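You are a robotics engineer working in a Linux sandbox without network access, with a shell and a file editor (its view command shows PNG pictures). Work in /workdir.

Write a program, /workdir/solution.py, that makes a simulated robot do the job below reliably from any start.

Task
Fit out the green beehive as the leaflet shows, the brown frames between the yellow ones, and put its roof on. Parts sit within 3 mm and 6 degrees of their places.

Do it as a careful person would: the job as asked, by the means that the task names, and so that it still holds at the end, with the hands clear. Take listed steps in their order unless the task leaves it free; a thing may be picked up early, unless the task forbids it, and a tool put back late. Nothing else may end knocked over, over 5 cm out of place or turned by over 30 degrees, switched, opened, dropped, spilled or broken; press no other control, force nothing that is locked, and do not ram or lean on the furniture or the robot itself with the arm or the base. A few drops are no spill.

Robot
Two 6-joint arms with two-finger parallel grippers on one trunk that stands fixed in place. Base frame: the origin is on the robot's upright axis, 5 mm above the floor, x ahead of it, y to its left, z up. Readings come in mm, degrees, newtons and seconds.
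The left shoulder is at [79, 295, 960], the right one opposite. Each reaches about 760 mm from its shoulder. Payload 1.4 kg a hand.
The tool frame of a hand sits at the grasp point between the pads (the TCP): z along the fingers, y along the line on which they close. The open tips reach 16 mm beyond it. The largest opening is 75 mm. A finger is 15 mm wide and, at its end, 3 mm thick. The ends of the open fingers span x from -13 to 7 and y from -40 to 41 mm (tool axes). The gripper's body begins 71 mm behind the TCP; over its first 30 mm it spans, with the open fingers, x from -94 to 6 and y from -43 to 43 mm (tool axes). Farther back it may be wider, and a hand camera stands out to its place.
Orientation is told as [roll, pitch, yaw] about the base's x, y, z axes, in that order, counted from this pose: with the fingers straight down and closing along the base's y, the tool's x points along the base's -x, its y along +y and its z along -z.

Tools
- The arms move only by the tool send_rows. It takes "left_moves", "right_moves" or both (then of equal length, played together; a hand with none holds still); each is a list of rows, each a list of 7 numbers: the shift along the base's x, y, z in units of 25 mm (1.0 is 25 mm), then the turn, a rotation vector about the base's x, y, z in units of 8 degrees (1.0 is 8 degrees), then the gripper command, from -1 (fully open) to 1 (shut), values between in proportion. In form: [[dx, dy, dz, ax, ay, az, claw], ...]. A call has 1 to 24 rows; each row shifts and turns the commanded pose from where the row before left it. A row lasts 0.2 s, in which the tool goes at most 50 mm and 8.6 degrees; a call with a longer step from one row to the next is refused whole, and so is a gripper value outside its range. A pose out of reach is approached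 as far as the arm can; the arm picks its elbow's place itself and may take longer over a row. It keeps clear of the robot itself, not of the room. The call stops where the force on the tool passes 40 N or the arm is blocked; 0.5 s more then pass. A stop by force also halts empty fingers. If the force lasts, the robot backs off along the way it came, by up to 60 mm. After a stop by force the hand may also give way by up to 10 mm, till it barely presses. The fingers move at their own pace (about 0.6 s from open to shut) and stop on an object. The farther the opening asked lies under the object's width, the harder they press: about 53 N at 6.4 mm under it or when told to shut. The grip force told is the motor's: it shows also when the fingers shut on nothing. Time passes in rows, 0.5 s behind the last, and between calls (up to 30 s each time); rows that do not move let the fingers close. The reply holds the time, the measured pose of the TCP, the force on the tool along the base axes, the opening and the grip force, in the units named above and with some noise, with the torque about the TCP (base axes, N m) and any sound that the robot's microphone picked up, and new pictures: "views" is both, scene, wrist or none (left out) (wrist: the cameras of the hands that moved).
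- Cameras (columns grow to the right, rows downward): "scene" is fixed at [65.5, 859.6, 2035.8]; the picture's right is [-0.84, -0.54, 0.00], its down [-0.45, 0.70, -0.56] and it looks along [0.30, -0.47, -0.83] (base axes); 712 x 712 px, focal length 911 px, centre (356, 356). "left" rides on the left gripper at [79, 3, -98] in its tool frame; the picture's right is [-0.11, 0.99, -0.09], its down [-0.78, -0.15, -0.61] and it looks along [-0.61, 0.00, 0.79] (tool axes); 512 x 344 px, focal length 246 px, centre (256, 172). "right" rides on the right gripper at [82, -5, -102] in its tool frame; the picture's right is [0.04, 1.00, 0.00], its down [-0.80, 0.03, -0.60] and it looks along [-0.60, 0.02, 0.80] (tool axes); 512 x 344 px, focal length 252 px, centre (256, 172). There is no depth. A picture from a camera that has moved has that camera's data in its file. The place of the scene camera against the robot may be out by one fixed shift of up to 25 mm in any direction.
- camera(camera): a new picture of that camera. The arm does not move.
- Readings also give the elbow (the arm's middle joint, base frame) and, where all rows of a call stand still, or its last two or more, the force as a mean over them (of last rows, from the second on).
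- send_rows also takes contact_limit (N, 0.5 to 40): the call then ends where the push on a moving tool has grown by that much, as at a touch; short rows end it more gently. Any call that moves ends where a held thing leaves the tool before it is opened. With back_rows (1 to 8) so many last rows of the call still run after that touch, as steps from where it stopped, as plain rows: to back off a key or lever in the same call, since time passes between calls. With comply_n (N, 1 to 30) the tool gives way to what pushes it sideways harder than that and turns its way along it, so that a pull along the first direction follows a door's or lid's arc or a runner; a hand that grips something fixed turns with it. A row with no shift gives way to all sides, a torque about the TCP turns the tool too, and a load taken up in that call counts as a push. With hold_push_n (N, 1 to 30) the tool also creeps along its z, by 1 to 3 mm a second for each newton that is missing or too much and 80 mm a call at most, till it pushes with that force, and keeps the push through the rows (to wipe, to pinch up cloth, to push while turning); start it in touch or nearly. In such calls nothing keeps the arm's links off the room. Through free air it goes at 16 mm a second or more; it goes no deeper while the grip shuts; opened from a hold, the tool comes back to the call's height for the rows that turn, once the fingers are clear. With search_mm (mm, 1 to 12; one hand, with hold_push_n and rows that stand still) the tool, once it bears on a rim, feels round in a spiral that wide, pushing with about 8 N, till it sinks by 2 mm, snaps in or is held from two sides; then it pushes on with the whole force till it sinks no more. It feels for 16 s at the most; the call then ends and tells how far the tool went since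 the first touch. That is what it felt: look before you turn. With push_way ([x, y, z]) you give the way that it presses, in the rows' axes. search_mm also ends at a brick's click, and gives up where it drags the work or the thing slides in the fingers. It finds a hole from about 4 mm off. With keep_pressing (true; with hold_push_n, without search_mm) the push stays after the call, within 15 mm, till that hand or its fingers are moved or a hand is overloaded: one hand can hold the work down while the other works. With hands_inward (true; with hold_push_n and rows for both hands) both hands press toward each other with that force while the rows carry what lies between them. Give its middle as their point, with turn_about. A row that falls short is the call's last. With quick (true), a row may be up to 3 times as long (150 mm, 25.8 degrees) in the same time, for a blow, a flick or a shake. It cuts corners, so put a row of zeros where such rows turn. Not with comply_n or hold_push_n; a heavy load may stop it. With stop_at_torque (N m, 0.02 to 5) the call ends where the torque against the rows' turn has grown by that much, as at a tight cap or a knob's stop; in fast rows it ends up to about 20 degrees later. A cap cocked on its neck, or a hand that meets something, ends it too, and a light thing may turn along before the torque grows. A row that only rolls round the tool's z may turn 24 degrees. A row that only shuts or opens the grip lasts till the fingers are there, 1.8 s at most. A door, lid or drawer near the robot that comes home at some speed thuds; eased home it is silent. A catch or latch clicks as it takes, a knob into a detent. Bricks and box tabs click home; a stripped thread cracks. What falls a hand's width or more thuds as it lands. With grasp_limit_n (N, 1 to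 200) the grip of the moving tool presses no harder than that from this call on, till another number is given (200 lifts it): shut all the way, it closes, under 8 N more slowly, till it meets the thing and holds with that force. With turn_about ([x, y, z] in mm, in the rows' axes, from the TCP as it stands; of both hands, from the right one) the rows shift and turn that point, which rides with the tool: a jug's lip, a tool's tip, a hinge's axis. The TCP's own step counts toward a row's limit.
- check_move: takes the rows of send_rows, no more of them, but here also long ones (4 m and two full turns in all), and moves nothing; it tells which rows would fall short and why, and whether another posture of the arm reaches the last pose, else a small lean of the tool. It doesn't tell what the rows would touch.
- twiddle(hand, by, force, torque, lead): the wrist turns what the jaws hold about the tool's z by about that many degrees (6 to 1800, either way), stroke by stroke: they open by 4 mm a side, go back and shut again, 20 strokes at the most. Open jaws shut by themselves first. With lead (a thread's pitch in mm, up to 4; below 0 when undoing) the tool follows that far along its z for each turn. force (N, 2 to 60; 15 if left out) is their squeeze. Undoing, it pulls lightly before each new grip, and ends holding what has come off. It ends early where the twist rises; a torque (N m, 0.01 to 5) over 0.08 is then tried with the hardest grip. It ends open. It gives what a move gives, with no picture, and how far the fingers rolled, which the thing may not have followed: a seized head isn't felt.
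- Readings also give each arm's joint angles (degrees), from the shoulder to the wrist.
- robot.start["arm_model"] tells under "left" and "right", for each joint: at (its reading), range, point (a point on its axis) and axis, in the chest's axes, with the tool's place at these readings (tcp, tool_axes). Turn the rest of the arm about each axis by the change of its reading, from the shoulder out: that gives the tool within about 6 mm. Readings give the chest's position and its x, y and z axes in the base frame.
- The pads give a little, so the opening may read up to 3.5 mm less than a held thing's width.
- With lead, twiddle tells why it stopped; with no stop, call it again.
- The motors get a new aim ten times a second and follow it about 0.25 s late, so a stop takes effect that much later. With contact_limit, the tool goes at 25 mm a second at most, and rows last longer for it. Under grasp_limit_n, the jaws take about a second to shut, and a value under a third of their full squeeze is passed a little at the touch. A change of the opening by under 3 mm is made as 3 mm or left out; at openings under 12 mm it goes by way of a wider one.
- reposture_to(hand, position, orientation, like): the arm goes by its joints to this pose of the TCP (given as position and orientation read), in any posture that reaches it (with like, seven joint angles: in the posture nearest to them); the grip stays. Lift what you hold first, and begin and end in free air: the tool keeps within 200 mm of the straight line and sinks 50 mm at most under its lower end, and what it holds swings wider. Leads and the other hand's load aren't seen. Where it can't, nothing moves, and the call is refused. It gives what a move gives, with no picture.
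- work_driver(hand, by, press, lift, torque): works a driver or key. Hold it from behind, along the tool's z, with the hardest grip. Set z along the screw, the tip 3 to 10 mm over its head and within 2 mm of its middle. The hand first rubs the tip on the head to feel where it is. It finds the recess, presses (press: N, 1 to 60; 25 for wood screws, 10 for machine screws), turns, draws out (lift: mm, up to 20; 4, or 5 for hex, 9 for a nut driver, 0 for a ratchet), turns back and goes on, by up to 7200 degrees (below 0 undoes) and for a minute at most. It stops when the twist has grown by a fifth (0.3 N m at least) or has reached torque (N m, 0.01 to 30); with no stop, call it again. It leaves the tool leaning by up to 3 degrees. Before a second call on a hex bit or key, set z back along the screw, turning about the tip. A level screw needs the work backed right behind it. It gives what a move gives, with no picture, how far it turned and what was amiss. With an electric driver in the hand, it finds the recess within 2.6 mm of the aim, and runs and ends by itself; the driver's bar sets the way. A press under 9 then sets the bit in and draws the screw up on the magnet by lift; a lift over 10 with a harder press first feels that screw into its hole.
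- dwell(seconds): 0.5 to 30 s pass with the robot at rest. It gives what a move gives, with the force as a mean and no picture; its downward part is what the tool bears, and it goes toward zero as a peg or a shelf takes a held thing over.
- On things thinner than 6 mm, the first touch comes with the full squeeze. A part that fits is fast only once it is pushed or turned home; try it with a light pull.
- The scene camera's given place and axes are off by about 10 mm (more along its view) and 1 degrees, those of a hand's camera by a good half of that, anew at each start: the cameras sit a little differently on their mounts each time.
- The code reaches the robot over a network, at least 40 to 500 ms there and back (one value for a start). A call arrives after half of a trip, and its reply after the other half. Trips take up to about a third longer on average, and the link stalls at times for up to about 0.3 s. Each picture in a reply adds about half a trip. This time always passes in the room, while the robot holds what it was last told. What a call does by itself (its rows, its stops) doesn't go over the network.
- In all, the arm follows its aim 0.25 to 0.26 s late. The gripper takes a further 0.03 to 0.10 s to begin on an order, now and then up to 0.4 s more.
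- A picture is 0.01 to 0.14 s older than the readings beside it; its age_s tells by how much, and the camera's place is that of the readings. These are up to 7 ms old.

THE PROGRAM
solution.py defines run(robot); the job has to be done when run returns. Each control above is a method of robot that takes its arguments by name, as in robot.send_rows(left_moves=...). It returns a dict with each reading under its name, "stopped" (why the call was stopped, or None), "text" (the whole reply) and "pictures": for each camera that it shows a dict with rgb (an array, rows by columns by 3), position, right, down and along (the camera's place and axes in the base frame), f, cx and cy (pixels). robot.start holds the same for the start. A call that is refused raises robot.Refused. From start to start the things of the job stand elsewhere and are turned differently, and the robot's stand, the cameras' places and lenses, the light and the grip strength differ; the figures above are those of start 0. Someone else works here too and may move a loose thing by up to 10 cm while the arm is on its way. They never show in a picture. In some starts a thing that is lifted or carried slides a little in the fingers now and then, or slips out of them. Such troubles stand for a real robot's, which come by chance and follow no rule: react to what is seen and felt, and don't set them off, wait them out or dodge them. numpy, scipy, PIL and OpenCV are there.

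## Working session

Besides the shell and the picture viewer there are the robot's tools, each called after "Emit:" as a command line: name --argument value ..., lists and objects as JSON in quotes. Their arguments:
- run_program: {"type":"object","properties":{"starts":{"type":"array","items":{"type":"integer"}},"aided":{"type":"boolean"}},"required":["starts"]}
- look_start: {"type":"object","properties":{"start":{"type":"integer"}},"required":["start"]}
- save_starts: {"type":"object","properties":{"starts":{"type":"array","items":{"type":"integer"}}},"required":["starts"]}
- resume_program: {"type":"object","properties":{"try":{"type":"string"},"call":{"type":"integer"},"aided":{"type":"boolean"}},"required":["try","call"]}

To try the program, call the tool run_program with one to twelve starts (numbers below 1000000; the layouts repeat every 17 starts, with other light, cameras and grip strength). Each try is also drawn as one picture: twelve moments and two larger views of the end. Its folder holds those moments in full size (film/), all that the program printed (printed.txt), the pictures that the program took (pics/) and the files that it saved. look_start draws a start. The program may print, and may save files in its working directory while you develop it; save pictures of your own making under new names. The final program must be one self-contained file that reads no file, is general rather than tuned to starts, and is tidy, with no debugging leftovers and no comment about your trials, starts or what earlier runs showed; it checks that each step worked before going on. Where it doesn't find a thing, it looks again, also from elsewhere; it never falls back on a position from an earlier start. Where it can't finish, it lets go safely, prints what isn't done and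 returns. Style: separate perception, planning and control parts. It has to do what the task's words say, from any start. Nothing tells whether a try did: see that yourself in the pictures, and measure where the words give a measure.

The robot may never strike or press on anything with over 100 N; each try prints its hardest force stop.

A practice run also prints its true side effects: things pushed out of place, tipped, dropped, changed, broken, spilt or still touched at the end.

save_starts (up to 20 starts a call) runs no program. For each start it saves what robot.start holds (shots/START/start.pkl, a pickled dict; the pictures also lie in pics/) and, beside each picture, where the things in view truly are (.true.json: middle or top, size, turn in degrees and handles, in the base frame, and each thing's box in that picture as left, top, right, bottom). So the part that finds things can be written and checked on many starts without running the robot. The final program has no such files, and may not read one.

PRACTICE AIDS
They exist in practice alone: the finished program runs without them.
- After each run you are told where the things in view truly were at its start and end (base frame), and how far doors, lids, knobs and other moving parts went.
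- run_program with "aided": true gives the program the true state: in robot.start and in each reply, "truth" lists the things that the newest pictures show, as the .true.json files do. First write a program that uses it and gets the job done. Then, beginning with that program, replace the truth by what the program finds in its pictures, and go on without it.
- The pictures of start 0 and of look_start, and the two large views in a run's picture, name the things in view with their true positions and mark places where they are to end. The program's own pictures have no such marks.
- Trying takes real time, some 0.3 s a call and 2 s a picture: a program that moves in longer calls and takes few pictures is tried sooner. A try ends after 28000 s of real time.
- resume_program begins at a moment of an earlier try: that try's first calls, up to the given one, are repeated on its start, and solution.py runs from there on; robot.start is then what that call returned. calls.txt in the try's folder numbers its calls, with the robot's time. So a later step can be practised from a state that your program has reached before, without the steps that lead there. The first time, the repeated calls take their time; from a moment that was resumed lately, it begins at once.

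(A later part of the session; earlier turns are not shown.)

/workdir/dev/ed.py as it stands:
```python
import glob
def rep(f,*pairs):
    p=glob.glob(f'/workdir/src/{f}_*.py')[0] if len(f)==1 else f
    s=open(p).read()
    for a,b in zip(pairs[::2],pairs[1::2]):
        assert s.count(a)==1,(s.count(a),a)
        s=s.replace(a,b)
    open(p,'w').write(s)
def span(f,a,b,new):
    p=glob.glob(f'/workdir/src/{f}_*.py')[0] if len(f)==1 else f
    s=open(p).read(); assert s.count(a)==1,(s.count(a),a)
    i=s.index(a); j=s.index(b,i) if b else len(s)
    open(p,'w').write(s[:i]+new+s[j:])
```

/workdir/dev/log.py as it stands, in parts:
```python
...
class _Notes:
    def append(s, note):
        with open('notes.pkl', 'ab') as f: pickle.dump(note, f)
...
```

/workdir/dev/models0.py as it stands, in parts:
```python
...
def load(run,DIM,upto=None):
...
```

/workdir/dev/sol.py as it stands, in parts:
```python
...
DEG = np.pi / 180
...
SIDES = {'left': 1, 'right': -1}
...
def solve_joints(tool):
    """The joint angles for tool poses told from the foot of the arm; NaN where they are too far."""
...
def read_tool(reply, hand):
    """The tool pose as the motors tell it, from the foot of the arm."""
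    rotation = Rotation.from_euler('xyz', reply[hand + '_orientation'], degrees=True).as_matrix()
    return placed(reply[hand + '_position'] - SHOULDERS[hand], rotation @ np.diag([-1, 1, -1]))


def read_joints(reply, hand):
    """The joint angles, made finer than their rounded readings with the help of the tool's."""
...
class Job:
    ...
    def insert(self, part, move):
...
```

Emit:
run_program --starts '[0,1,2,4,7,8,9,10]' --aided true

```text
start 0: the program ran to its end; ended at 152 s after 82 calls; force stops 0; side effects: none; picture: runs/012_start0/film.png
truly, at the start (base frame, mm): hive box middle [517.0, 131.0, 809.0], turned -81.0 degrees; honey frame middle [744.0, -174.0, 810.0], turned -49.0 degrees; brood frame middle [667.0, -84.0, 810.0], turned 131.0 degrees; brood frame middle [693.0, -114.0, 810.0], turned -49.0 degrees; honey frame middle [770.0, -204.0, 810.0], turned -49.0 degrees; queen excluder middle [719.0, -144.0, 805.0], turned 131.0 degrees; syrup feeder middle [315.0, 261.0, 778.0], turned -166.0 degrees; cork float middle [387.0, 362.0, 774.0], turned -70.0 degrees; crown board middle [502.0, -210.0, 748.0], turned -85.0 degrees; cell plug middle [358.0, 66.0, 748.0], turned -65.0 degrees; feed bung middle [371.0, 12.0, 748.0], turned -106.0 degrees; hive roof middle [384.0, 508.0, 767.0], turned 0.0 degrees; entrance slide middle [567.0, 350.0, 772.0], turned -8.0 degrees; vent slide middle [511.0, 360.0, 772.0], turned 152.0 degrees; landing board middle [340.0, 141.0, 746.0], turned -91.0 degrees; slide holder middle [538.0, 360.0, 750.0], turned -8.0 degrees
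truly, at the end (base frame, mm): hive box middle [517.0, 131.0, 809.0], turned -81.0 degrees; honey frame middle [744.0, -174.0, 810.0], turned -49.0 degrees; brood frame middle [667.0, -84.0, 810.0], turned 131.0 degrees; brood frame middle [693.0, -114.0, 810.0], turned -49.0 degrees; honey frame middle [770.0, -204.0, 810.0], turned -49.0 degrees; queen excluder middle [719.0, -144.0, 805.0], turned 131.0 degrees; syrup feeder middle [315.0, 261.0, 778.0], turned -166.0 degrees; crown board middle [502.0, -210.0, 748.0], turned -85.0 degrees; cell plug middle [358.0, 66.0, 748.0], turned -65.0 degrees; feed bung middle [371.0, 12.0, 748.0], turned -106.0 degrees; hive roof middle [384.0, 508.0, 767.0], turned 0.0 degrees; entrance slide middle [567.0, 350.0, 772.0], turned -8.0 degrees; vent slide middle [511.0, 360.0, 772.0], turned 152.0 degrees; landing board middle [340.0, 141.0, 746.0], turned -91.0 degrees; slide holder middle [538.0, 360.0, 750.0], turned -8.0 degrees
Setback: the left arm was stopped: out of reach.
Setback: the left arm was stopped: out of reach.
Setback: the left arm was stopped: out of reach.
Setback: the left arm was stopped: out of reach.
Setback: the left arm was stopped: out of reach.
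Setback: the left arm was stopped: out of reach.
Not done: landing board, entrance slide, vent slide, feeder, float, excluder, brood frame, brood frame, honey frame, honey frame, crown board, feed bung, cell plug, roof
calls 83 cpu 33 rss 230

start 1: the program ran to its end; ended at 427 s after 307 calls; force stops 0; side effects: hive sill is still touched; picture: runs/012_start1/film.png
truly, at the start (base frame, mm): hive box middle [589.0, -38.0, 813.0], turned -102.0 degrees; honey frame middle [535.0, -336.0, 814.0], turned 108.0 degrees; brood frame middle [499.0, -223.0, 814.0], turned -73.0 degrees; brood frame middle [511.0, -261.0, 814.0], turned 108.0 degrees; honey frame middle [547.0, -373.0, 814.0], turned 108.0 degrees; queen excluder middle [523.0, -298.0, 808.0], turned 108.0 degrees; syrup feeder middle [612.0, 168.0, 782.0], turned -88.0 degrees; cork float middle [459.0, 168.0, 778.0], turned -104.0 degrees; crown board middle [325.0, -347.0, 752.0], turned -107.0 degrees; cell plug middle [418.0, -129.0, 752.0], turned -93.0 degrees; feed bung middle [351.0, -11.0, 752.0], turned -99.0 degrees; hive roof middle [575.0, 321.0, 771.0], turned -5.0 degrees; entrance slide middle [344.0, 95.0, 775.0], turned -99.0 degrees; vent slide middle [353.0, 157.0, 775.0], turned -99.0 degrees; landing board middle [419.0, 33.0, 750.0], turned -128.0 degrees; frame rest middle [523.0, -298.0, 799.0], turned -72.0 degrees
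truly, at the end (base frame, mm): hive box middle [603.0, -36.0, 813.0], turned -104.0 degrees; honey frame middle [535.0, -336.0, 814.0], turned 108.0 degrees; brood frame middle [499.0, -223.0, 814.0], turned -73.0 degrees; brood frame middle [511.0, -261.0, 814.0], turned 108.0 degrees; honey frame middle [547.0, -373.0, 814.0], turned 108.0 degrees; queen excluder middle [523.0, -298.0, 808.0], turned 108.0 degrees; syrup feeder middle [612.0, 168.0, 782.0], turned -88.0 degrees; cork float middle [459.0, 168.0, 778.0], turned -104.0 degrees; crown board middle [325.0, -347.0, 752.0], turned -107.0 degrees; cell plug middle [418.0, -129.0, 752.0], turned -93.0 degrees; feed bung middle [351.0, -11.0, 752.0], turned -99.0 degrees; hive roof middle [575.0, 321.0, 771.0], turned -5.0 degrees; entrance slide middle [344.0, 95.0, 775.0], turned -99.0 degrees; vent slide middle [353.0, 157.0, 775.0], turned -99.0 degrees; landing board middle [244.0, 475.0, 974.0], turned -43.0 degrees; frame rest middle [523.0, -298.0, 799.0], turned -72.0 degrees
Setback: the landing board does not go home.
Setback: the landing board does not go home.
Setback: the landing board does not go in.
Setback: no way to bring the landing board to its place.
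Setback: no way to bring the landing board to its place.
Setback: no way to bring the landing board to its place.
Not done: landing board, entrance slide, vent slide, feeder, float, excluder, brood frame, brood frame, honey frame, honey frame, crown board, feed bung, cell plug, roof
calls 308 cpu 57 rss 230

start 2: the program ran to its end; ended at 145 s after 73 calls; force stops 0; side effects: none; picture: runs/012_start2/film.png
truly, at the start (base frame, mm): hive box middle [528.0, -132.0, 810.0], turned -101.0 degrees; honey frame middle [475.0, -373.0, 812.0], turned 80.0 degrees; brood frame middle [483.0, -332.0, 812.0], turned 80.0 degrees; brood frame middle [454.0, -494.0, 812.0], turned 80.0 degrees; honey frame middle [461.0, -453.0, 812.0], turned 80.0 degrees; queen excluder middle [468.0, -413.0, 806.0], turned 80.0 degrees; syrup feeder middle [384.0, 155.0, 779.0], turned 156.0 degrees; cork float middle [473.0, 120.0, 774.0], turned -98.0 degrees; crown board middle [291.0, -411.0, 747.0], turned -95.0 degrees; cell plug middle [326.0, -230.0, 747.0], turned -131.0 degrees; feed bung middle [366.0, -142.0, 747.0], turned -109.0 degrees; hive roof middle [627.0, 247.0, 767.0], turned -14.0 degrees; entrance slide middle [659.0, 52.0, 771.0], turned -36.0 degrees; vent slide middle [606.0, 90.0, 771.0], turned -36.0 degrees; landing board middle [331.0, -25.0, 745.0], turned -101.0 degrees; frame rest middle [468.0, -413.0, 796.0], turned -100.0 degrees
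truly, at the end (base frame, mm): hive box middle [528.0, -132.0, 810.0], turned -101.0 degrees; honey frame middle [475.0, -373.0, 812.0], turned 80.0 degrees; brood frame middle [483.0, -332.0, 812.0], turned 80.0 degrees; brood frame middle [454.0, -494.0, 812.0], turned 80.0 degrees; honey frame middle [461.0, -453.0, 812.0], turned 80.0 degrees; queen excluder middle [468.0, -413.0, 806.0], turned 80.0 degrees; syrup feeder middle [384.0, 155.0, 779.0], turned 156.0 degrees; cork float middle [473.0, 120.0, 774.0], turned -98.0 degrees; crown board middle [291.0, -411.0, 747.0], turned -95.0 degrees; cell plug middle [326.0, -230.0, 747.0], turned -131.0 degrees; feed bung middle [366.0, -142.0, 747.0], turned -109.0 degrees; hive roof middle [627.0, 247.0, 767.0], turned -14.0 degrees; entrance slide middle [659.0, 52.0, 771.0], turned -36.0 degrees; vent slide middle [606.0, 90.0, 771.0], turned -36.0 degrees; landing board middle [331.0, -25.0, 745.0], turned -101.0 degrees; frame rest middle [468.0, -413.0, 796.0], turned -100.0 degrees
Setback: the left arm was stopped: out of reach.
Setback: the left arm was stopped: out of reach.
Setback: the left arm was stopped: out of reach.
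Setback: the left arm was stopped: out of reach.
Setback: the left arm was stopped: out of reach.
Setback: the left arm was stopped: out of reach.
Not done: landing board, entrance slide, vent slide, feeder, float, excluder, brood frame, brood frame, honey frame, honey frame, crown board, feed bung, cell plug, roof
calls 74 cpu 32 rss 230

start 4: the program ran to its end; ended at 752 s after 673 calls; force stops 0; side effects: hive sill is still touched; picture: runs/012_start4/film.png
truly, at the start (base frame, mm): hive box middle [547.0, -77.0, 807.0], turned -69.0 degrees; honey frame middle [466.0, -385.0, 809.0], turned -117.0 degrees; brood frame middle [519.0, -281.0, 809.0], turned -117.0 degrees; brood frame middle [501.0, -316.0, 809.0], turned -117.0 degrees; honey frame middle [449.0, -419.0, 809.0], turned -117.0 degrees; queen excluder middle [484.0, -350.0, 803.0], turned 63.0 degrees; syrup feeder middle [603.0, 197.0, 777.0], turned -119.0 degrees; cork float middle [465.0, 191.0, 773.0], turned -83.0 degrees; crown board middle [302.0, -307.0, 748.0], turned -98.0 degrees; cell plug middle [386.0, -9.0, 747.0], turned -115.0 degrees; feed bung middle [307.0, -59.0, 747.0], turned -85.0 degrees; hive roof middle [568.0, 373.0, 766.0], turned -9.0 degrees; entrance slide middle [345.0, 189.0, 771.0], turned -106.0 degrees; vent slide middle [361.0, 243.0, 771.0], turned -106.0 degrees; landing board middle [412.0, 94.0, 746.0], turned -111.0 degrees; slide holder middle [359.0, 214.0, 749.0], turned -106.0 degrees
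truly, at the end (base frame, mm): hive box middle [557.0, -74.0, 807.0], turned -72.0 degrees; honey frame middle [466.0, -385.0, 809.0], turned -117.0 degrees; brood frame middle [519.0, -281.0, 809.0], turned -117.0 degrees; brood frame middle [501.0, -316.0, 809.0], turned -117.0 degrees; honey frame middle [449.0, -419.0, 809.0], turned -117.0 degrees; queen excluder middle [484.0, -350.0, 803.0], turned 63.0 degrees; syrup feeder middle [603.0, 197.0, 777.0], turned -119.0 degrees; cork float middle [465.0, 191.0, 773.0], turned -83.0 degrees; crown board middle [302.0, -307.0, 748.0], turned -98.0 degrees; cell plug middle [383.0, -6.0, 747.0], turned -115.0 degrees; feed bung middle [335.0, -35.0, 747.0], turned -96.0 degrees; hive roof middle [568.0, 373.0, 766.0], turned -9.0 degrees; entrance slide middle [345.0, 189.0, 771.0], turned -106.0 degrees; vent slide middle [361.0, 243.0, 771.0], turned -106.0 degrees; landing board middle [220.0, 441.0, 978.0], turned 133.0 degrees; frame rest middle [484.0, -350.0, 794.0], turned -117.0 degrees
Setback: the landing board does not go in.
Setback: the right arm was stopped: stopped in row 7 (right hand): the held thing left the tool; the commanded pose is now the measured one.
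Setback: the landing board does not go in.
Setback: the landing board does not go in.
Setback: the landing board does not go in.
Setback: the landing board does not go in.
Not done: landing board, entrance slide, vent slide, feeder, float, excluder, brood frame, brood frame, honey frame, honey frame, crown board, feed bung, cell plug, roof
calls 674 cpu 60 rss 230

start 7: the program ran to its end; ended at 1231 s after 981 calls; force stops 0; side effects: hive vent is still touched; picture: runs/012_start7/film.png
truly, at the start (base frame, mm): hive box middle [540.0, -38.0, 819.0], turned -97.0 degrees; honey frame middle [525.0, -322.0, 820.0], turned 72.0 degrees; brood frame middle [513.0, -360.0, 820.0], turned 72.0 degrees; brood frame middle [489.0, -436.0, 820.0], turned 72.0 degrees; honey frame middle [476.0, -474.0, 820.0], turned 72.0 degrees; queen excluder middle [501.0, -398.0, 814.0], turned 72.0 degrees; syrup feeder middle [346.0, 140.0, 788.0], turned 176.0 degrees; cork float middle [617.0, 146.0, 783.0], turned 94.0 degrees; crown board middle [304.0, -356.0, 757.0], turned -98.0 degrees; cell plug middle [291.0, -95.0, 757.0], turned -117.0 degrees; feed bung middle [362.0, -182.0, 757.0], turned -62.0 degrees; hive roof middle [513.0, 320.0, 776.0], turned 3.0 degrees; entrance slide middle [423.0, 168.0, 781.0], turned -180.0 degrees; vent slide middle [488.0, 168.0, 781.0], turned -180.0 degrees; landing board middle [338.0, 6.0, 755.0], turned -104.0 degrees; frame rest middle [501.0, -398.0, 805.0], turned -108.0 degrees
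truly, at the end (base frame, mm): hive box middle [559.0, -44.0, 819.0], turned -98.0 degrees; honey frame middle [525.0, -322.0, 820.0], turned 72.0 degrees; brood frame middle [513.0, -360.0, 820.0], turned 72.0 degrees; brood frame middle [489.0, -436.0, 820.0], turned 72.0 degrees; honey frame middle [476.0, -474.0, 820.0], turned 72.0 degrees; queen excluder middle [501.0, -398.0, 814.0], turned 72.0 degrees; syrup feeder middle [346.0, 140.0, 788.0], turned 176.0 degrees; cork float middle [617.0, 146.0, 783.0], turned 94.0 degrees; crown board middle [304.0, -356.0, 757.0], turned -98.0 degrees; cell plug middle [291.0, -95.0, 757.0], turned -117.0 degrees; hive roof middle [513.0, 320.0, 776.0], turned 3.0 degrees; entrance slide middle [497.0, 18.0, 798.0], turned -98.0 degrees; vent slide middle [223.0, 458.0, 970.0], turned -44.0 degrees; landing board middle [483.0, 20.0, 763.0], turned -98.0 degrees; frame rest middle [501.0, -398.0, 805.0], turned -108.0 degrees
Setback: the landing board does not go home.
Setback: the vent slide catches on something.
Setback: the vent slide does not go in.
Setback: the vent slide does not go in.
Setback: the vent slide does not go in.
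Setback: the vent slide does not go in.
Setback: the vent slide does not go in.
Not done: vent slide, feeder, float, excluder, brood frame, brood frame, honey frame, honey frame, crown board, feed bung, cell plug, roof
calls 982 cpu 93 rss 236

start 8: the program ran to its end; ended at 689 s after 523 calls; force stops 0; side effects: hive sill is still touched; picture: runs/012_start8/film.png
truly, at the start (base frame, mm): hive box middle [554.0, -62.0, 822.0], turned -106.0 degrees; honey frame middle [515.0, -339.0, 823.0], turned 90.0 degrees; brood frame middle [514.0, -461.0, 823.0], turned -90.0 degrees; brood frame middle [514.0, -421.0, 823.0], turned 90.0 degrees; honey frame middle [515.0, -298.0, 823.0], turned -90.0 degrees; queen excluder middle [515.0, -380.0, 817.0], turned 90.0 degrees; syrup feeder middle [609.0, 127.0, 790.0], turned -96.0 degrees; cork float middle [466.0, 176.0, 786.0], turned -104.0 degrees; crown board middle [334.0, -340.0, 759.0], turned -108.0 degrees; cell plug middle [405.0, -124.0, 758.0], turned -90.0 degrees; feed bung middle [304.0, -101.0, 758.0], turned -98.0 degrees; hive roof middle [609.0, 297.0, 778.0], turned -13.0 degrees; entrance slide middle [362.0, 118.0, 783.0], turned -94.0 degrees; vent slide middle [367.0, 180.0, 783.0], turned -94.0 degrees; landing board middle [386.0, -31.0, 757.0], turned -119.0 degrees; frame rest middle [515.0, -380.0, 808.0], turned -90.0 degrees
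truly, at the end (base frame, mm): hive box middle [557.0, -63.0, 822.0], turned -107.0 degrees; honey frame middle [515.0, -339.0, 823.0], turned 90.0 degrees; brood frame middle [514.0, -461.0, 823.0], turned -90.0 degrees; brood frame middle [514.0, -421.0, 823.0], turned 90.0 degrees; honey frame middle [515.0, -298.0, 823.0], turned -90.0 degrees; queen excluder middle [515.0, -380.0, 817.0], turned 90.0 degrees; syrup feeder middle [609.0, 127.0, 790.0], turned -96.0 degrees; cork float middle [466.0, 176.0, 786.0], turned -104.0 degrees; crown board middle [334.0, -340.0, 759.0], turned -108.0 degrees; cell plug middle [405.0, -124.0, 758.0], turned -90.0 degrees; feed bung middle [304.0, -101.0, 758.0], turned -98.0 degrees; hive roof middle [609.0, 297.0, 778.0], turned -13.0 degrees; entrance slide middle [362.0, 118.0, 783.0], turned -94.0 degrees; vent slide middle [367.0, 180.0, 783.0], turned -94.0 degrees; landing board middle [239.0, 480.0, 972.0], turned -41.0 degrees; frame rest middle [515.0, -380.0, 808.0], turned -90.0 degrees
Setback: the landing board does not go in.
Setback: the landing board does not go home.
Setback: the landing board does not go in.
Setback: the landing board does not go in.
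Setback: the landing board does not go in.
Setback: the landing board does not go in.
Not done: landing board, entrance slide, vent slide, feeder, float, excluder, brood frame, brood frame, honey frame, honey frame, crown board, feed bung, cell plug, roof
calls 524 cpu 91 rss 231

start 9: the program ran to its end; ended at 887 s after 715 calls; force stops 0; side effects: hive sill is still touched; picture: runs/012_start9/film.png
truly, at the start (base frame, mm): hive box middle [550.0, -103.0, 824.0], turned -98.0 degrees; honey frame middle [498.0, -335.0, 826.0], turned 76.0 degrees; brood frame middle [508.0, -296.0, 826.0], turned 76.0 degrees; brood frame middle [469.0, -452.0, 826.0], turned 76.0 degrees; honey frame middle [479.0, -413.0, 826.0], turned 76.0 degrees; queen excluder middle [488.0, -374.0, 820.0], turned -105.0 degrees; syrup feeder middle [609.0, 170.0, 793.0], turned -102.0 degrees; cork float middle [329.0, 158.0, 789.0], turned 171.0 degrees; crown board middle [293.0, -385.0, 763.0], turned -101.0 degrees; cell plug middle [271.0, -201.0, 762.0], turned -110.0 degrees; feed bung middle [337.0, -74.0, 762.0], turned -128.0 degrees; hive roof middle [500.0, 346.0, 782.0], turned -22.0 degrees; entrance slide middle [470.0, 178.0, 787.0], turned -1.0 degrees; vent slide middle [414.0, 179.0, 787.0], turned -1.0 degrees; landing board middle [317.0, 31.0, 761.0], turned -136.0 degrees; frame rest middle [488.0, -374.0, 811.0], turned -104.0 degrees
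truly, at the end (base frame, mm): hive box middle [554.0, -104.0, 824.0], turned -99.0 degrees; honey frame middle [498.0, -335.0, 826.0], turned 76.0 degrees; brood frame middle [508.0, -296.0, 826.0], turned 76.0 degrees; brood frame middle [469.0, -452.0, 826.0], turned 76.0 degrees; honey frame middle [479.0, -413.0, 826.0], turned 76.0 degrees; queen excluder middle [488.0, -374.0, 820.0], turned -105.0 degrees; syrup feeder middle [609.0, 170.0, 793.0], turned -102.0 degrees; cork float middle [329.0, 158.0, 789.0], turned 171.0 degrees; crown board middle [293.0, -385.0, 763.0], turned -101.0 degrees; cell plug middle [271.0, -201.0, 762.0], turned -110.0 degrees; feed bung middle [337.0, -74.0, 762.0], turned -128.0 degrees; hive roof middle [500.0, 346.0, 782.0], turned -22.0 degrees; entrance slide middle [470.0, 178.0, 787.0], turned -1.0 degrees; vent slide middle [414.0, 179.0, 787.0], turned -1.0 degrees; landing board middle [245.0, 473.0, 974.0], turned -45.0 degrees; frame rest middle [488.0, -374.0, 811.0], turned -104.0 degrees
Setback: the landing board does not go in.
Setback: the landing board does not go in.
Setback: the landing board does not go in.
Setback: the landing board does not go in.
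Setback: the landing board does not go in.
Setback: the landing board does not go in.
Not done: landing board, entrance slide, vent slide, feeder, float, excluder, brood frame, brood frame, honey frame, honey frame, crown board, feed bung, cell plug, roof
calls 716 cpu 62 rss 229

start 10: the program ran to its end; ended at 775 s after 605 calls; force stops 0; side effects: hive vent is still touched; picture: runs/012_start10/film.png
truly, at the start (base frame, mm): hive box middle [526.0, -90.0, 810.0], turned -105.0 degrees; honey frame middle [502.0, -384.0, 811.0], turned 109.0 degrees; brood frame middle [541.0, -493.0, 811.0], turned 109.0 degrees; brood frame middle [528.0, -457.0, 811.0], turned 109.0 degrees; honey frame middle [489.0, -348.0, 811.0], turned 109.0 degrees; queen excluder middle [515.0, -420.0, 806.0], turned 109.0 degrees; syrup feeder middle [605.0, 106.0, 780.0], turned -98.0 degrees; cork float middle [451.0, 123.0, 776.0], turned -97.0 degrees; crown board middle [315.0, -383.0, 750.0], turned -91.0 degrees; cell plug middle [370.0, -234.0, 750.0], turned -63.0 degrees; feed bung middle [309.0, -139.0, 750.0], turned -92.0 degrees; hive roof middle [521.0, 297.0, 769.0], turned -30.0 degrees; entrance slide middle [348.0, 94.0, 773.0], turned -102.0 degrees; vent slide middle [360.0, 150.0, 773.0], turned -102.0 degrees; landing board middle [317.0, -2.0, 748.0], turned -106.0 degrees; frame rest middle [515.0, -420.0, 796.0], turned -71.0 degrees
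truly, at the end (base frame, mm): hive box middle [554.0, -105.0, 810.0], turned -105.0 degrees; honey frame middle [502.0, -384.0, 811.0], turned 109.0 degrees; brood frame middle [541.0, -493.0, 811.0], turned 109.0 degrees; brood frame middle [528.0, -457.0, 811.0], turned 109.0 degrees; honey frame middle [489.0, -348.0, 811.0], turned 109.0 degrees; queen excluder middle [515.0, -420.0, 806.0], turned 109.0 degrees; syrup feeder middle [605.0, 106.0, 780.0], turned -98.0 degrees; cork float middle [451.0, 123.0, 776.0], turned -97.0 degrees; crown board middle [315.0, -383.0, 750.0], turned -91.0 degrees; cell plug middle [370.0, -234.0, 750.0], turned -63.0 degrees; feed bung middle [309.0, -139.0, 750.0], turned -92.0 degrees; hive roof middle [521.0, 297.0, 769.0], turned -30.0 degrees; entrance slide middle [501.0, -38.0, 790.0], turned -105.0 degrees; vent slide middle [227.0, 444.0, 968.0], turned -47.0 degrees; landing board middle [487.0, -34.0, 756.0], turned -105.0 degrees; frame rest middle [515.0, -420.0, 796.0], turned -71.0 degrees
Setback: the landing board does not go home.
Setback: the vent slide catches on something.
Setback: the vent slide catches on something.
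Setback: the vent slide catches on something.
Setback: the vent slide catches on something.
Setback: the vent slide catches on something.
Setback: the vent slide catches on something.
Not done: vent slide, feeder, float, excluder, brood frame, brood frame, honey frame, honey frame, crown board, feed bung, cell plug, roof
calls 606 cpu 72 rss 230
```

```bash
cd /workdir; head -50 runs/012_start10/trace.txt | cut -c1-170; echo; head -24 runs/012_start9/trace.txt | cut -c1-150; head -8 runs/012_start0/trace.txt; grep MOVE runs/012_start7/trace.txt | tail -1
```

```text
43 survey []
43 MOVE ('landing board', 'l-0 w30 [0.0 -21.4 17.8]', 5.9, 'table') cpu 31 sim 79 wall 152
55    before grasp [-0.9 -0.0 -0.1 0.4 -0.2 0.3] gap 52.2 landi:0.78/78
58    lifted [-0.9 -0.1 0.4 0.6 -0.8 -0.2] gap 29.6 landi:0.80/75 roof:0.46/28
66 MOVE ('landing board', 'l32 w30 [0.0 -21.4 17.8]', 0.7, 'seat') cpu 34 sim 144 wall 192
79    before grasp [1.0 0.2 0.5 1.1 -1.9 1.9] gap 45.6 landi:0.79/86
82    lifted [1.0 -0.2 -0.3 0.7 -1.4 1.6] gap 29.8 landi:0.84/81
91     hover 32.9 aim [0. 0.] [2.1 1.5 37.8] [0.4 -0.2 -0.3] max 38.1 hive:0.80/350 landi:0.76/81 roof:0.48/37
93     lined [-0.4  0.1] [0.1 -2.4 39.4] [0.9 -0.2 -0.4] max 39.8 
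95     stroke [1.8 -0.2 33.6] [2.0 -0.9 -0.2] max 34.2 hive:0.79/358 landi:0.75/81 roof:0.49/36
97     hover 32.9 aim [ 0.3 -0.1] [0.9 1.7 36.2] [0.5 -0.3 -0.1] max 36.3 hive:0.79/347 landi:0.77/81 roof:0.47/40
106     lined [1.2 0.2] [1.5 -1.1 36.1] [1.3 0.1 -2.3] max 37.8 
108     stroke [1.9 -1.8 34.6] [1.7 -0.5 -2.2] max 36.3 hive:0.80/350 landi:0.75/81 roof:0.49/29
110     hover 32.9 aim [ 0.1 -0.3] [0.2 1.8 35.2] [0.4 -0.4 -0.1] max 35.3 hive:0.77/359 landi:0.75/80 roof:0.46/41
119     lined [0.3 0.4] [0.8 -1.8 38.3] [0.6 -0.2 -1.0] max 39.1 
121     stroke [0.9 -0.4 33.7] [1.5 -0.8 -0.7] max 34.4 hive:0.79/350 landi:0.75/81
123     hover 32.9 aim [-0.  -0.5] [-2.3 1.0 35.6] [0.6 -0.1 0.5] max 36.0 hive:0.79/370 landi:0.79/79
125     lined [ 0.1 -0.7] [0.7 -3.6 40.2] [0.9 -0.1 -0.3] max 40.6 
127     stroke [1.4 -1.5 33.7] [2.2 -1.0 -0.1] max 34.2 hive:0.80/346 landi:0.75/81 roof:0.48/36
129     hover 32.9 aim [-0.5  0.3] [0.2 1.0 36.6] [0.4 -0.3 0.2] max 36.8 hive:0.79/347 landi:0.79/82 roof:0.50/41
134     lined [-0.3  0.3] [0.1 -1.8 38.2] [0.2 -0.0 -0.8] max 38.7 
136     stroke [-0.4 2.3 29.5] [1.8 -1.0 -0.2] max 29.9 hive:0.76/384 landi:0.74/81 roof:0.49/37
138     home [-0.3 0.7 8.2] [-0.7 0.1 -0.5] max 8.7 hive:0.74/477 landi:0.74/76
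140     home [0.1 0.8 8.2] [-0.6 0.1 -0.5] max 8.6 hive:0.74/477 landi:0.74/76
142     home [0.2 1.0 8.5] [-0.7 -0.1 -0.7] max 9.1 hive:0.70/475 landi:0.70/76
143 SETBACK the landing board does not go home
143 MOVE ('landing board', 'l29 w31 [-0.2 -19.6 17.7]', 6.3, 'table') cpu 41 sim 234 wall 277
151 MOVE ('landing board', 'l32 w30 [0.0 -21.4 17.8]', 0.7, 'seat') cpu 42 sim 248 wall 290
159    before grasp [-0.7 -0.1 1.1 -0.3 0.1 -0.0] gap 51.7 landi:0.80/85
162    lifted [0.2 -0.1 0.9 0.4 0.4 0.5] gap 29.6 landi:0.83/78
170     hover 32.9 aim [0. 0.] [-2.8 1.5 37.6] [0.4 -0.1 0.2] max 37.8 hive:0.77/330 landi:0.76/78
179     lined [-0.1 -0.2] [0.3 -2.2 37.4] [1.9 0.3 -2.3] max 39.2 
181     stroke [-0.5 -2.2 35.0] [2.2 -0.2 -2.2] max 36.8 hive:0.80/333 landi:0.73/80
183     hover 32.9 aim [0.2 0.2] [-2.5 1.1 35.9] [0.3 -0.0 0.2] max 36.1 hive:0.79/337 landi:0.74/77
192     lined [-0.   0.7] [0.6 -2.5 40.0] [0.4 0.0 -0.4] max 40.3 
194     stroke [-1.1 -0.1 34.1] [1.5 -0.5 0.2] max 34.5 hive:0.80/343 landi:0.74/80
196     hover 32.9 aim [ 0.3 -0.2] [-1.9 0.0 37.2] [0.4 -0.2 0.2] max 37.4 hive:0.79/324 landi:0.77/78
205     lined [ 0.4 -0.1] [1.0 -3.0 39.5] [1.0 0.4 -1.6] max 40.7 
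207     stroke [0.9 -0.8 34.2] [1.9 -0.2 -1.2] max 35.4 hive:0.81/343 landi:0.73/79
209     hover 32.9 aim [-0.7 -0.1] [0.2 0.9 37.2] [0.3 -0.3 -0.1] max 37.3 hive:0.82/335 landi:0.75/80
218     lined [ 0.1 -0. ] [0.5 -2.3 38.0] [0.8 0.3 -2.0] max 39.4 
220     stroke [-0.9 -1.5 34.4] [1.3 -0.3 -1.7] max 35.7 hive:0.80/338 landi:0.75/80
222     hover 32.9 aim [-1.3  0. ] [-4.8 -0.4 37.2] [0.1 0.0 0.4] max 37.4 hive:0.79/332 landi:0.76/78
226     lined [-1.2  0.3] [-0.7 -2.4 39.0] [0.5 0.5 -1.3] max 39.9 
228     stroke [-2.1 0.1 33.9] [1.3 -0.0 -0.7] max 34.7 hive:0.79/332 landi:0.74/80
230     hover 32.9 aim [ 0.1 -1.2] [-2.6 -0.4 35.9] [0.5 -0.2 0.1] max 36.1 hive:0.79/334 landi:0.76/78
233     lined [ 0.2 -1.1] [0.8 -3.7 38.7] [1.1 0.1 -1.2] max 39.7 
235     stroke [2.5 -1.7 34.1] [2.1 -0.6 -1.1] max 35.1 hive:0.78/342 landi:0.72/80
237     hover 32.9 aim [ 1.6 -0.1] [0.8 -0.7 36.2] [0.4 -0.2 0.2] max 36.4 hive:0.80/348 landi:0.76/79
246     lined [1.6 0.4] [2.1 -2.3 38.8] [-0.2 0.5 -1.9] max 40.1 

43 survey []
43 MOVE ('landing board', 'l32 w31 [0.0 -22.1 18.4]', 0.6, 'seat') cpu 33 sim 84 wall 157
55    before grasp [0.4 0.3 0.3 -0.1 0.5 -0.7] gap 52.5 landi:0.70/77
58    lifted [-0.4 -0.1 0.0 0.3 1.2 -0.8] gap 30.8 landi:0.76/70 float:0.39/86
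66     hover 33.9 aim [0. 0.] [-1.3 -0.0 39.5] [-0.1 -0.0 0.2] max 39.7 hive:0.79/330 landi:0.80/59
72     lined [-0.2  0.1] [0.2 -1.4 38.0] [0.7 0.3 -1.3] max 39.0 
74     stroke [0.3 -1.9 36.4] [0.8 -0.4 -1.3] max 37.4 hive:0.76/318 landi:0.73/80
76     hover 33.9 aim [ 0.3 -0.1] [-2.4 -0.3 37.6] [-0.2 -0.0 -0.1] max 37.7 hive:0.78/325 landi:0.79/58
85     lined [-0.   0.3] [0.7 -2.8 42.2] [-1.5 0.3 -2.9] max 44.3 
87     stroke [-0.2 -2.1 36.9] [-1.1 -0.8 -2.3] max 38.6 hive:0.76/309 landi:0.76/70
89     hover 33.9 aim [ 0.4 -0.3] [-4.5 -1.1 37.7] [-0.5 0.1 0.2] max 37.9 hive:0.78/315 landi:0.79/58
98     lined [ 0.  -0.1] [0.5 -2.3 39.9] [-1.3 0.3 -3.1] max 42.1 
100     stroke [0.4 -1.9 37.2] [-1.0 -0.3 -2.8] max 39.2 hive:0.77/304 landi:0.76/68
102     hover 33.9 aim [ 0.7 -0.3] [-3.1 -0.5 38.0] [-0.4 0.2 0.3] max 38.3 hive:0.78/326 landi:0.79/58
111     lined [0.5 0.2] [1.0 -1.9 39.4] [-0.7 0.4 -2.6] max 41.2 
113     stroke [0.4 -1.5 37.1] [-0.3 -0.1 -2.3] max 38.6 hive:0.74/308 landi:0.74/70
115     hover 33.9 aim [-0.8 -0.4] [-4.5 -0.6 37.4] [-0.0 0.2 0.1] max 37.5 hive:0.77/323 landi:0.78/63
124     lined [-1.3 -0. ] [-0.7 -2.5 40.8] [-1.0 0.5 -2.7] max 42.7 
126     stroke [-0.3 -1.8 37.1] [-0.7 -0.2 -2.3] max 38.7 hive:0.73/308 landi:0.74/69
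128     hover 33.9 aim [ 0.3 -0.7] [-4.0 -1.0 37.4] [-0.3 0.0 0.5] max 37.8 hive:0.77/324 landi:0.79/59
137     lined [-0.1 -0.6] [0.4 -2.9 40.0] [-0.8 0.3 -2.6] max 41.8 
139     stroke [1.3 -2.5 37.2] [-0.5 -0.4 -2.4] max 38.8 hive:0.78/306 landi:0.76/68
141     hover 33.9 aim [ 1.5 -0.1] [-2.9 -0.5 36.8] [-0.4 -0.1 0.1] max 37.0 hive:0.77/324 landi:0.78/58
150     lined [1.1 0.1] [1.7 -2.0 39.7] [-1.2 0.2 -3.0] max 41.9 
43 survey []
43 MOVE ('landing board', 'l28 w30 [0.0 -21.7 18.1]', 7.9, 'seat') cpu 29 sim 78 wall 142
50 SETBACK the left arm was stopped: out of reach
50 MOVE ('landing board', 'l28 w30 [0.0 -21.7 18.1]', 8.0, 'seat') cpu 30 sim 116 wall 163
56 SETBACK the left arm was stopped: out of reach
56 MOVE ('landing board', 'l28 w30 [0.0 -21.7 18.1]', 8.0, 'seat') cpu 31 sim 121 wall 168
62 SETBACK the left arm was stopped: out of reach
62 MOVE ('landing board', 'l28 w30 [0.0 -21.7 18.1]', 8.0, 'seat') cpu 31 sim 127 wall 174
858 MOVE ('vent slide', 'l37 w15 [-0.1 -12.9 54.2]', 5.9, 'seat') cpu 87 sim 1083 wall 1175
```

```bash
cd /workdir && cat > tmp/nd.py <<'E'
import sys,pickle,numpy as np; np.set_printoptions(precision=2,suppress=True,linewidth=170)
L=pickle.load(open(f'/workdir/runs/{sys.argv[1]}/log.pkl','rb')); a,b=int(sys.argv[2]),int(sys.argv[3])
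for e in L['events']:
    if e[1]=='nudge' and a<=e[0]<=b: print(e[0],np.degrees(e[4]),'got',np.degrees(e[6]),'miss %.1f'%e[7]); q=e[3]
print(np.degrees(q))
E
python tmp/nd.py 012_start9 76 98; python - <<'E'
import pickle
for s,i in((0,49),(2,None)):
    L=pickle.load(open(f'/workdir/runs/012_start{s}/log.pkl','rb'))
    for i,(n,kw,r) in enumerate(L['calls']):
        if any('reach' in k for k in r): print(i,n,{k:v for k,v in r.items() if 'reach' in k or k=='left_joint angles'},len(kw['left_moves']), L['calls'][i+1][0], L['calls'][i+1][2]['time']-r['time']); break
E
```

```text
77 [ 0.    0.    0.    0.29 -1.43 -1.01] got [ 0.09 -0.06  0.02  0.5  -1.5  -1.18] miss 6.9
78 [ 0.    0.    0.    0.   -0.24 -0.59] got [-0.   -0.01  0.03 -0.07 -0.   -0.51] miss 2.9
79 [ 0.    0.    0.    0.   -0.24 -0.42] got [ 0.12 -0.01  0.    0.18 -0.41 -0.49] miss 2.9
80 [0.   0.   0.   0.   0.   0.07] got [ 0.1   0.   -0.01  0.    0.08  0.1 ] miss 2.6
81 [ 0.   0.   0.   0.  -0.2 -0.3] got [-0.07  0.02  0.03 -0.07 -0.06 -0.61] miss 2.6
82 [ 0.    0.    0.   -0.14  0.   -0.11] got [ 0.05 -0.   -0.02 -0.13  0.07 -0.19] miss 2.1
83 [0.   0.   0.   0.   0.   0.21] got [-0.01  0.02 -0.01  0.02 -0.    0.29] miss 2.4
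84 [0.   0.   0.   0.   0.   0.13] got [0. 0. 0. 0. 0. 0.] miss 2.2
85 [0.   0.   0.   0.   0.   0.13] got [-0.01 -0.02  0.01 -0.01  0.01  0.12] miss 2.2
90 [ 0.    0.    0.   -0.33 -1.53 -1.37] got [ 0.12 -0.03  0.04 -0.6  -1.72 -1.64] miss 12.0
91 [ 0.    0.    0.    0.32  0.   -0.76] got [ 0.09 -0.01 -0.03  0.17 -0.01 -0.98] miss 3.6
92 [ 0.    0.    0.    0.2   0.   -0.29] got [-0.02  0.03  0.01  0.4   0.02 -0.31] miss 3.3
93 [ 0.    0.    0.   -0.28  0.   -0.17] got [ 0.1  -0.01  0.02 -0.29 -0.03 -0.48] miss 3.0
94 [0.   0.   0.   0.   0.   0.09] got [ 0.01 -0.02  0.05 -0.02  0.01  0.22] miss 2.2
95 [0.   0.   0.   0.   0.   0.18] got [-0.02  0.04 -0.05  0.03  0.    0.07] miss 2.3
96 [0.   0.   0.   0.   0.   0.13] got [0. 0. 0. 0. 0. 0.] miss 2.0
97 [0.   0.   0.   0.   0.   0.13] got [-0.02 -0.    0.01  0.    0.01  0.1 ] miss 2.0
98 [0.   0.   0.   0.   0.   0.14] got [0. 0. 0. 0. 0. 0.] miss 2.1
[-48.06  42.24  95.05  15.02  19.81  31.59]
49 send_rows {'left_joint angles': [35.8, 9.4, 0.0, 141.1, 7.5, 104.6, 32.1], 'left hand out of reach, approached as far as the arm can': "row 7 (row 7: the arm would meet the robot's body; short by 3.0 mm and 0.0 degrees)"} 8 reposture_to 0.9000000000000057
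50 send_rows {'left_joint angles': [58.0, 25.7, 0.0, 113.7, 18.4, 109.4, 47.8], 'left hand out of reach, approached as far as the arm can': "row 5 (row 5: the arm would meet the robot's body; short by 8.0 mm and 1.0 degrees)"} 6 reposture_to 0.7999999999999972
```

```bash
cd /workdir && cat dev/e1.py dev/e2.py | cut -c1-220
```

```text
def run(robot):
    rng=np.random.default_rng(1); LOG=[]
    h='right'; a=Arm(robot,h); a.claw=1
    def send(qs,still=0,tag='',**kw):
        rows=a.rows(qs)+[[0,0,0,0,0,0,a.claw]]*still
        r=robot.send_rows(**{h+'_moves':rows},**kw); a.r=r
        q=from_reading(h,r[h+'_joint angles'])
        LOG.append(dict(tag=tag,cmd=a.q.copy(),qs=qs,q=q,read={k:v for k,v in r.items() if k not in('pictures','truth')})); return q
    for p,o in (([420,-350,1020.],ori(0,25)),([620,-300,1000.],ori(10,55)),([330,-380,960.],ori(-40,5,0))):
        q0=ik(h,np.array(p),o); a.go([q0])
        for k in range(3):
            qt=q0+rng.normal(size=6)*.03
            send([qt],tag='plain'); send([qt],3,tag='wait')
            for amp,dec,n in ((1.6,.75,8),(2.5,.8,10)):
                qt=q0+rng.normal(size=6)*.03
                A=np.radians([.3,.8,-.5,.65,.45,.35])*amp
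                send([qt]+[qt+A*(-dec)**i for i in range(n) for _ in (0,1)]+[qt],tag='dither%g'%amp)
        qt=q0.copy(); send([qt],tag='ramp')
        for d in [1]*5+[-1]*10+[1]*7:
            qt=qt+d*np.radians([.15,.3,.25,.3,.25,.2]); send([qt],tag='ramp')
    T=robot.start['truth']; c=[t for t in T if t['name']=='crown board'][0]
    p=np.array(c['centre'])+rz(np.radians(c['yaw']))@[40,-40,0]; p[2]=c['foot_top_z'][0]+7+16
    o=ori(0,15)
    a.go([ik(h,p+[0,0,150],o),ik(h,p+[0,0,40],o)])
    for dz in list(range(35,-30,-5))+list(range(-25,30,10)):
        send([ik(h,p+[0,0,dz],o)],2,tag='press')
    send([ik(h,p+[0,0,dz],o) for dz in range(25,-30,-5)],0,tag='limit',contact_limit=5)
    send([],3,tag='after')
    r=robot.send_rows(right_moves=[[0,0,1,0,0,0,1]]*2); LOG.append(dict(tag='up50',read={k:v for k,v in r.items() if k not in('pictures','truth')}))
    pickle.dump(LOG,open('log.pkl','wb'))
def run(robot):
    rng=np.random.default_rng(1); LOG=[]
    h='right'; a=Arm(robot,h); a.claw=1
    def joints(r):
        q=from_reading(h,r[h+'_joint angles']); p,R=pose_of(r,h); P,A,Rs=fk(h,q,True); A=np.array(A); P=np.array(P)
        J=np.vstack([np.eye(6)/.0007,np.cross(A,P[6]-P[:6]).T/.1,A.T/.001]); e=np.r_[np.zeros(6),(p-P[6])/.1,Ro.from_matrix(R@Rs[5].T).as_rotvec()/.001]
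        return q+np.linalg.lstsq(J,e,rcond=None)[0]
    def send(qs,still=0,tag='',qt=None,**kw):
        rows=a.rows(qs)+[[0,0,0,0,0,0,a.claw]]*still
        r=robot.send_rows(**{h+'_moves':rows},**kw); a.r=r; q=joints(r)
        LOG.append(dict(tag=tag,cmd=a.q.copy(),qt=qt,q=q,read={k:v for k,v in r.items() if k not in('pictures','truth')})); return q
    lag=np.radians([.27,.8,.6,.6,.45,.4]); bias=np.radians([0,.3,-.15,.1,0,0])
    for p,o in (([440,-350,1000.],ori(0,25)),([620,-300,1000.],ori(10,55))):
        q0=ik(h,np.array(p),o); a.go([q0])
        for name,prof in (('fast.6',[.6,.6,0,0]),('slow1',[1,1,.66,.33,0,0]),('ease2',[2,2,1,.5,.25,.1,0,0]),('step',None)):
            for k in range(2):
                qt=q0+rng.normal(size=6)*.03; s=rng.choice([-1,1],6); edge=s*lag-bias; q=send([qt],qt=qt,tag='go')
                ed={1:lag-bias,-1:-lag-bias}
                for it in range(6):
                    if prof:
                        q=send([qt+edge-s*(np.radians(d)+2*lag*(i<2)) for i,d in enumerate(prof)],tag=name,qt=qt)
                        edge=edge+(qt-q)*(1 if it==0 else .5)
                    else:
                        e=qt-q; act=np.abs(e)>np.radians([.04,.04,.05,.08,.1,.15])
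                        c=np.where(act,qt+np.where(e>0,ed[1],ed[-1]),q-bias); q1=send([c,c],tag=name,qt=qt)
                        for j in np.flatnonzero(act):
                            g=int(np.sign(e[j])); ed[g][j]=c[j]-q1[j]
                        q=q1
    pickle.dump(LOG,open('log.pkl','wb'))
```

```bash
cd /workdir && cat > tmp/fr.py <<'E'
import sys,glob,pickle; sys.path.insert(0,'/workdir/dev')
from tworld import *
out=[]
for d in sorted(glob.glob('/workdir/runs/'+sys.argv[1])):
    L=pickle.load(open(d+'/log.pkl','rb')); calls=L['calls']; r0=calls[0][2]
    cmd={h:read_tool(r0,h) for h in SIDES}; q={h:read_joints(r0,h) for h in SIDES}; nud={e[0] for e in L['events'] if e[1]=='nudge'}
    for i,(n,kw,r) in enumerate(calls):
        if not isinstance(r,dict): continue
        if n=='reposture_to': cmd[kw['hand']]=read_tool({kw['hand']+'_position':np.array(kw['position']),kw['hand']+'_orientation':kw['orientation']},kw['hand']); q[kw['hand']]=read_joints(r,kw['hand'])
        if n!='send_rows': continue
        for h in SIDES:
            if h+'_moves' in kw:
                cs=[cmd[h].copy()]
                for row in kw[h+'_moves']:
                    c=cs[-1].copy(); c[:3,3]+=np.array(row[:3])*25; c[:3,:3]=Rotation.from_rotvec(np.array(row[3:6])*8*DEG).as_matrix()@c[:3,:3]; cs.append(c)
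                cmd[h]=cs[-1]; q1=read_joints(r,h)
                out.append(dict(run=d.split('/')[-1],i=i,h=h,q0=q[h]/DEG,q1=q1/DEG,c=solve_joints(np.array(cs))/DEG,nudge=i in nud,f=r[h+'_force'],t=r[h+'_torque'],gap=r[h+'_finger_gap'])); q[h]=q1
pickle.dump(out,open('/workdir/tmp/fr.pkl','wb')); print(len(out))
E
python tmp/fr.py '012_*'; python -c "import matplotlib; print(matplotlib.__version__)"
```

```text
2983Traceback (most recent call last):
  File "<string>", line 1, in <module>
    import matplotlib; print(matplotlib.__version__)
    ^^^^^^^^^^^^^^^^^
ModuleNotFoundError: No module named 'matplotlib'
```

```bash
cd /workdir && cat > tmp/ns.py <<'E'
import sys,pickle,glob,numpy as np; np.set_printoptions(precision=2,suppress=True,linewidth=170)
W=[];G=[];U=[]
for d in glob.glob('/workdir/runs/'+sys.argv[1]):
    for e in pickle.load(open(d+'/log.pkl','rb'))['events']:
        if e[1]=='nudge': W.append(e[4]); G.append(e[6]); U.append(e[5])
W,G,U=np.degrees(W),np.degrees(G),np.degrees(U); print(len(W))
for j in range(6):
    s=f'j{j+1} idle n{(W[:,j]==0).sum()} m{G[W[:,j]==0,j].mean():.3f} sd{G[W[:,j]==0,j].std():.3f} |'
    for a,b in((1e-9,.15),(.15,.3),(.3,.6),(.6,3)):
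        k=(abs(W[:,j])>a)&(abs(W[:,j])<=b); g=G[k,j]*np.sign(W[k,j]); e=g-abs(W[k,j])
        if k.sum()>2: s+=f' <{b}: n{k.sum()} stuck{(g<.04).mean():.2f} e{e.mean():.2f}±{e.std():.2f} |'
    print(s)
E
python tmp/ns.py '012_*'; python - <<'E'
import pickle,numpy as np; np.set_printoptions(precision=2,suppress=True,linewidth=170)
F=pickle.load(open('/workdir/tmp/fr.pkl','rb'))
# rest offset q-c by direction and by move type
for j in range(6):
    s=f'j{j+1}'
    for nm,sel in(('nudge',lambda f:f['nudge']),('short',lambda f:not f['nudge'] and len(f['c'])<=6),('long',lambda f:len(f['c'])>6)):
        res=[];m=[]
        for sg in(1,-1):
            allv=[]
            for key in {(f['run'],f['h']) for f in F}:
                v=np.array([f['q1'][j]-f['c'][-1,j] for f in F if (f['run'],f['h'])==key and sel(f) and (f['q1'][j]-f['q0'][j])*sg>.15 and np.isfinite(f['c']).all()])
                if len(v)>5: res+=list(v-np.median(v)); allv.append(np.median(v))
            m.append(f'{np.mean(allv):.2f}±{np.std(allv):.2f}' if allv else '-')
        s+=f' | {nm} {m} mad {1.48*np.median(np.abs(res)):.2f}' if res else ''
    print(s)
E
```

```text
1921
j1 idle n1622 m-0.018 sd0.076 | <0.15: n18 stuck0.11 e0.01±0.10 | <0.3: n83 stuck0.01 e0.01±0.09 | <0.6: n155 stuck0.01 e-0.05±0.11 | <3: n43 stuck0.00 e-0.07±0.12 |
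j2 idle n1390 m-0.000 sd0.053 | <0.15: n14 stuck0.21 e-0.02±0.13 | <0.3: n111 stuck0.20 e0.00±0.20 | <0.6: n308 stuck0.13 e-0.07±0.26 | <3: n98 stuck0.04 e-0.20±0.27 |
j3 idle n1131 m0.190 sd0.347 | <0.15: n5 stuck0.40 e-0.11±0.03 | <0.3: n53 stuck0.25 e-0.06±0.15 | <0.6: n144 stuck0.24 e-0.17±0.32 | <3: n588 stuck0.10 e-0.25±0.47 |
j4 idle n1375 m0.100 sd0.659 | <0.15: n23 stuck0.61 e-0.04±0.13 | <0.3: n148 stuck0.20 e0.01±0.30 | <0.6: n230 stuck0.25 e-0.06±0.53 | <3: n140 stuck0.10 e-0.16±0.47 |
j5 idle n805 m-0.012 sd0.108 | <0.15: n56 stuck0.12 e0.10±0.20 | <0.3: n190 stuck0.18 e0.06±0.23 | <0.6: n569 stuck0.28 e-0.16±0.26 | <3: n301 stuck0.03 e-0.01±0.32 |
j6 idle n662 m-0.040 sd0.117 | <0.15: n291 stuck0.20 e0.11±0.17 | <0.3: n314 stuck0.13 e0.05±0.19 | <0.6: n397 stuck0.03 e0.03±0.26 | <3: n257 stuck0.01 e-0.05±0.25 |
j1 | nudge ['-0.21±0.23', '0.08±0.18'] mad 0.08 | short ['-0.43±0.22', '0.18±0.20'] mad 0.13 | long ['-0.26±0.08', '0.25±0.09'] mad 0.13
j2 | nudge ['-0.80±0.01', '-0.08±0.00'] mad 0.21 | short ['-0.91±0.17', '0.91±0.63'] mad 0.16 | long ['-0.71±0.18', '0.76±0.18'] mad 0.28
j3 | nudge ['-0.17±0.46', '0.59±0.44'] mad 0.33 | short ['-0.06±0.51', '0.60±0.28'] mad 0.31 | long ['-0.33±0.18', '0.59±0.45'] mad 0.37
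j4 | nudge ['0.32±0.63', '0.27±0.52'] mad 0.35 | short ['-0.45±0.29', '1.20±1.11'] mad 0.49 | long ['-0.62±0.48', '0.46±0.18'] mad 0.33
j5 | nudge ['-0.42±0.21', '0.35±0.34'] mad 0.17 | short ['-0.30±0.37', '0.31±0.42'] mad 0.19 | long ['-0.41±0.14', '0.50±0.18'] mad 0.20
j6 | nudge ['-0.39±0.20', '0.23±0.29'] mad 0.15 | short ['-0.39±0.13', '0.12±0.19'] mad 0.18 | long ['-0.47±0.25', '0.35±0.09'] mad 0.17
```

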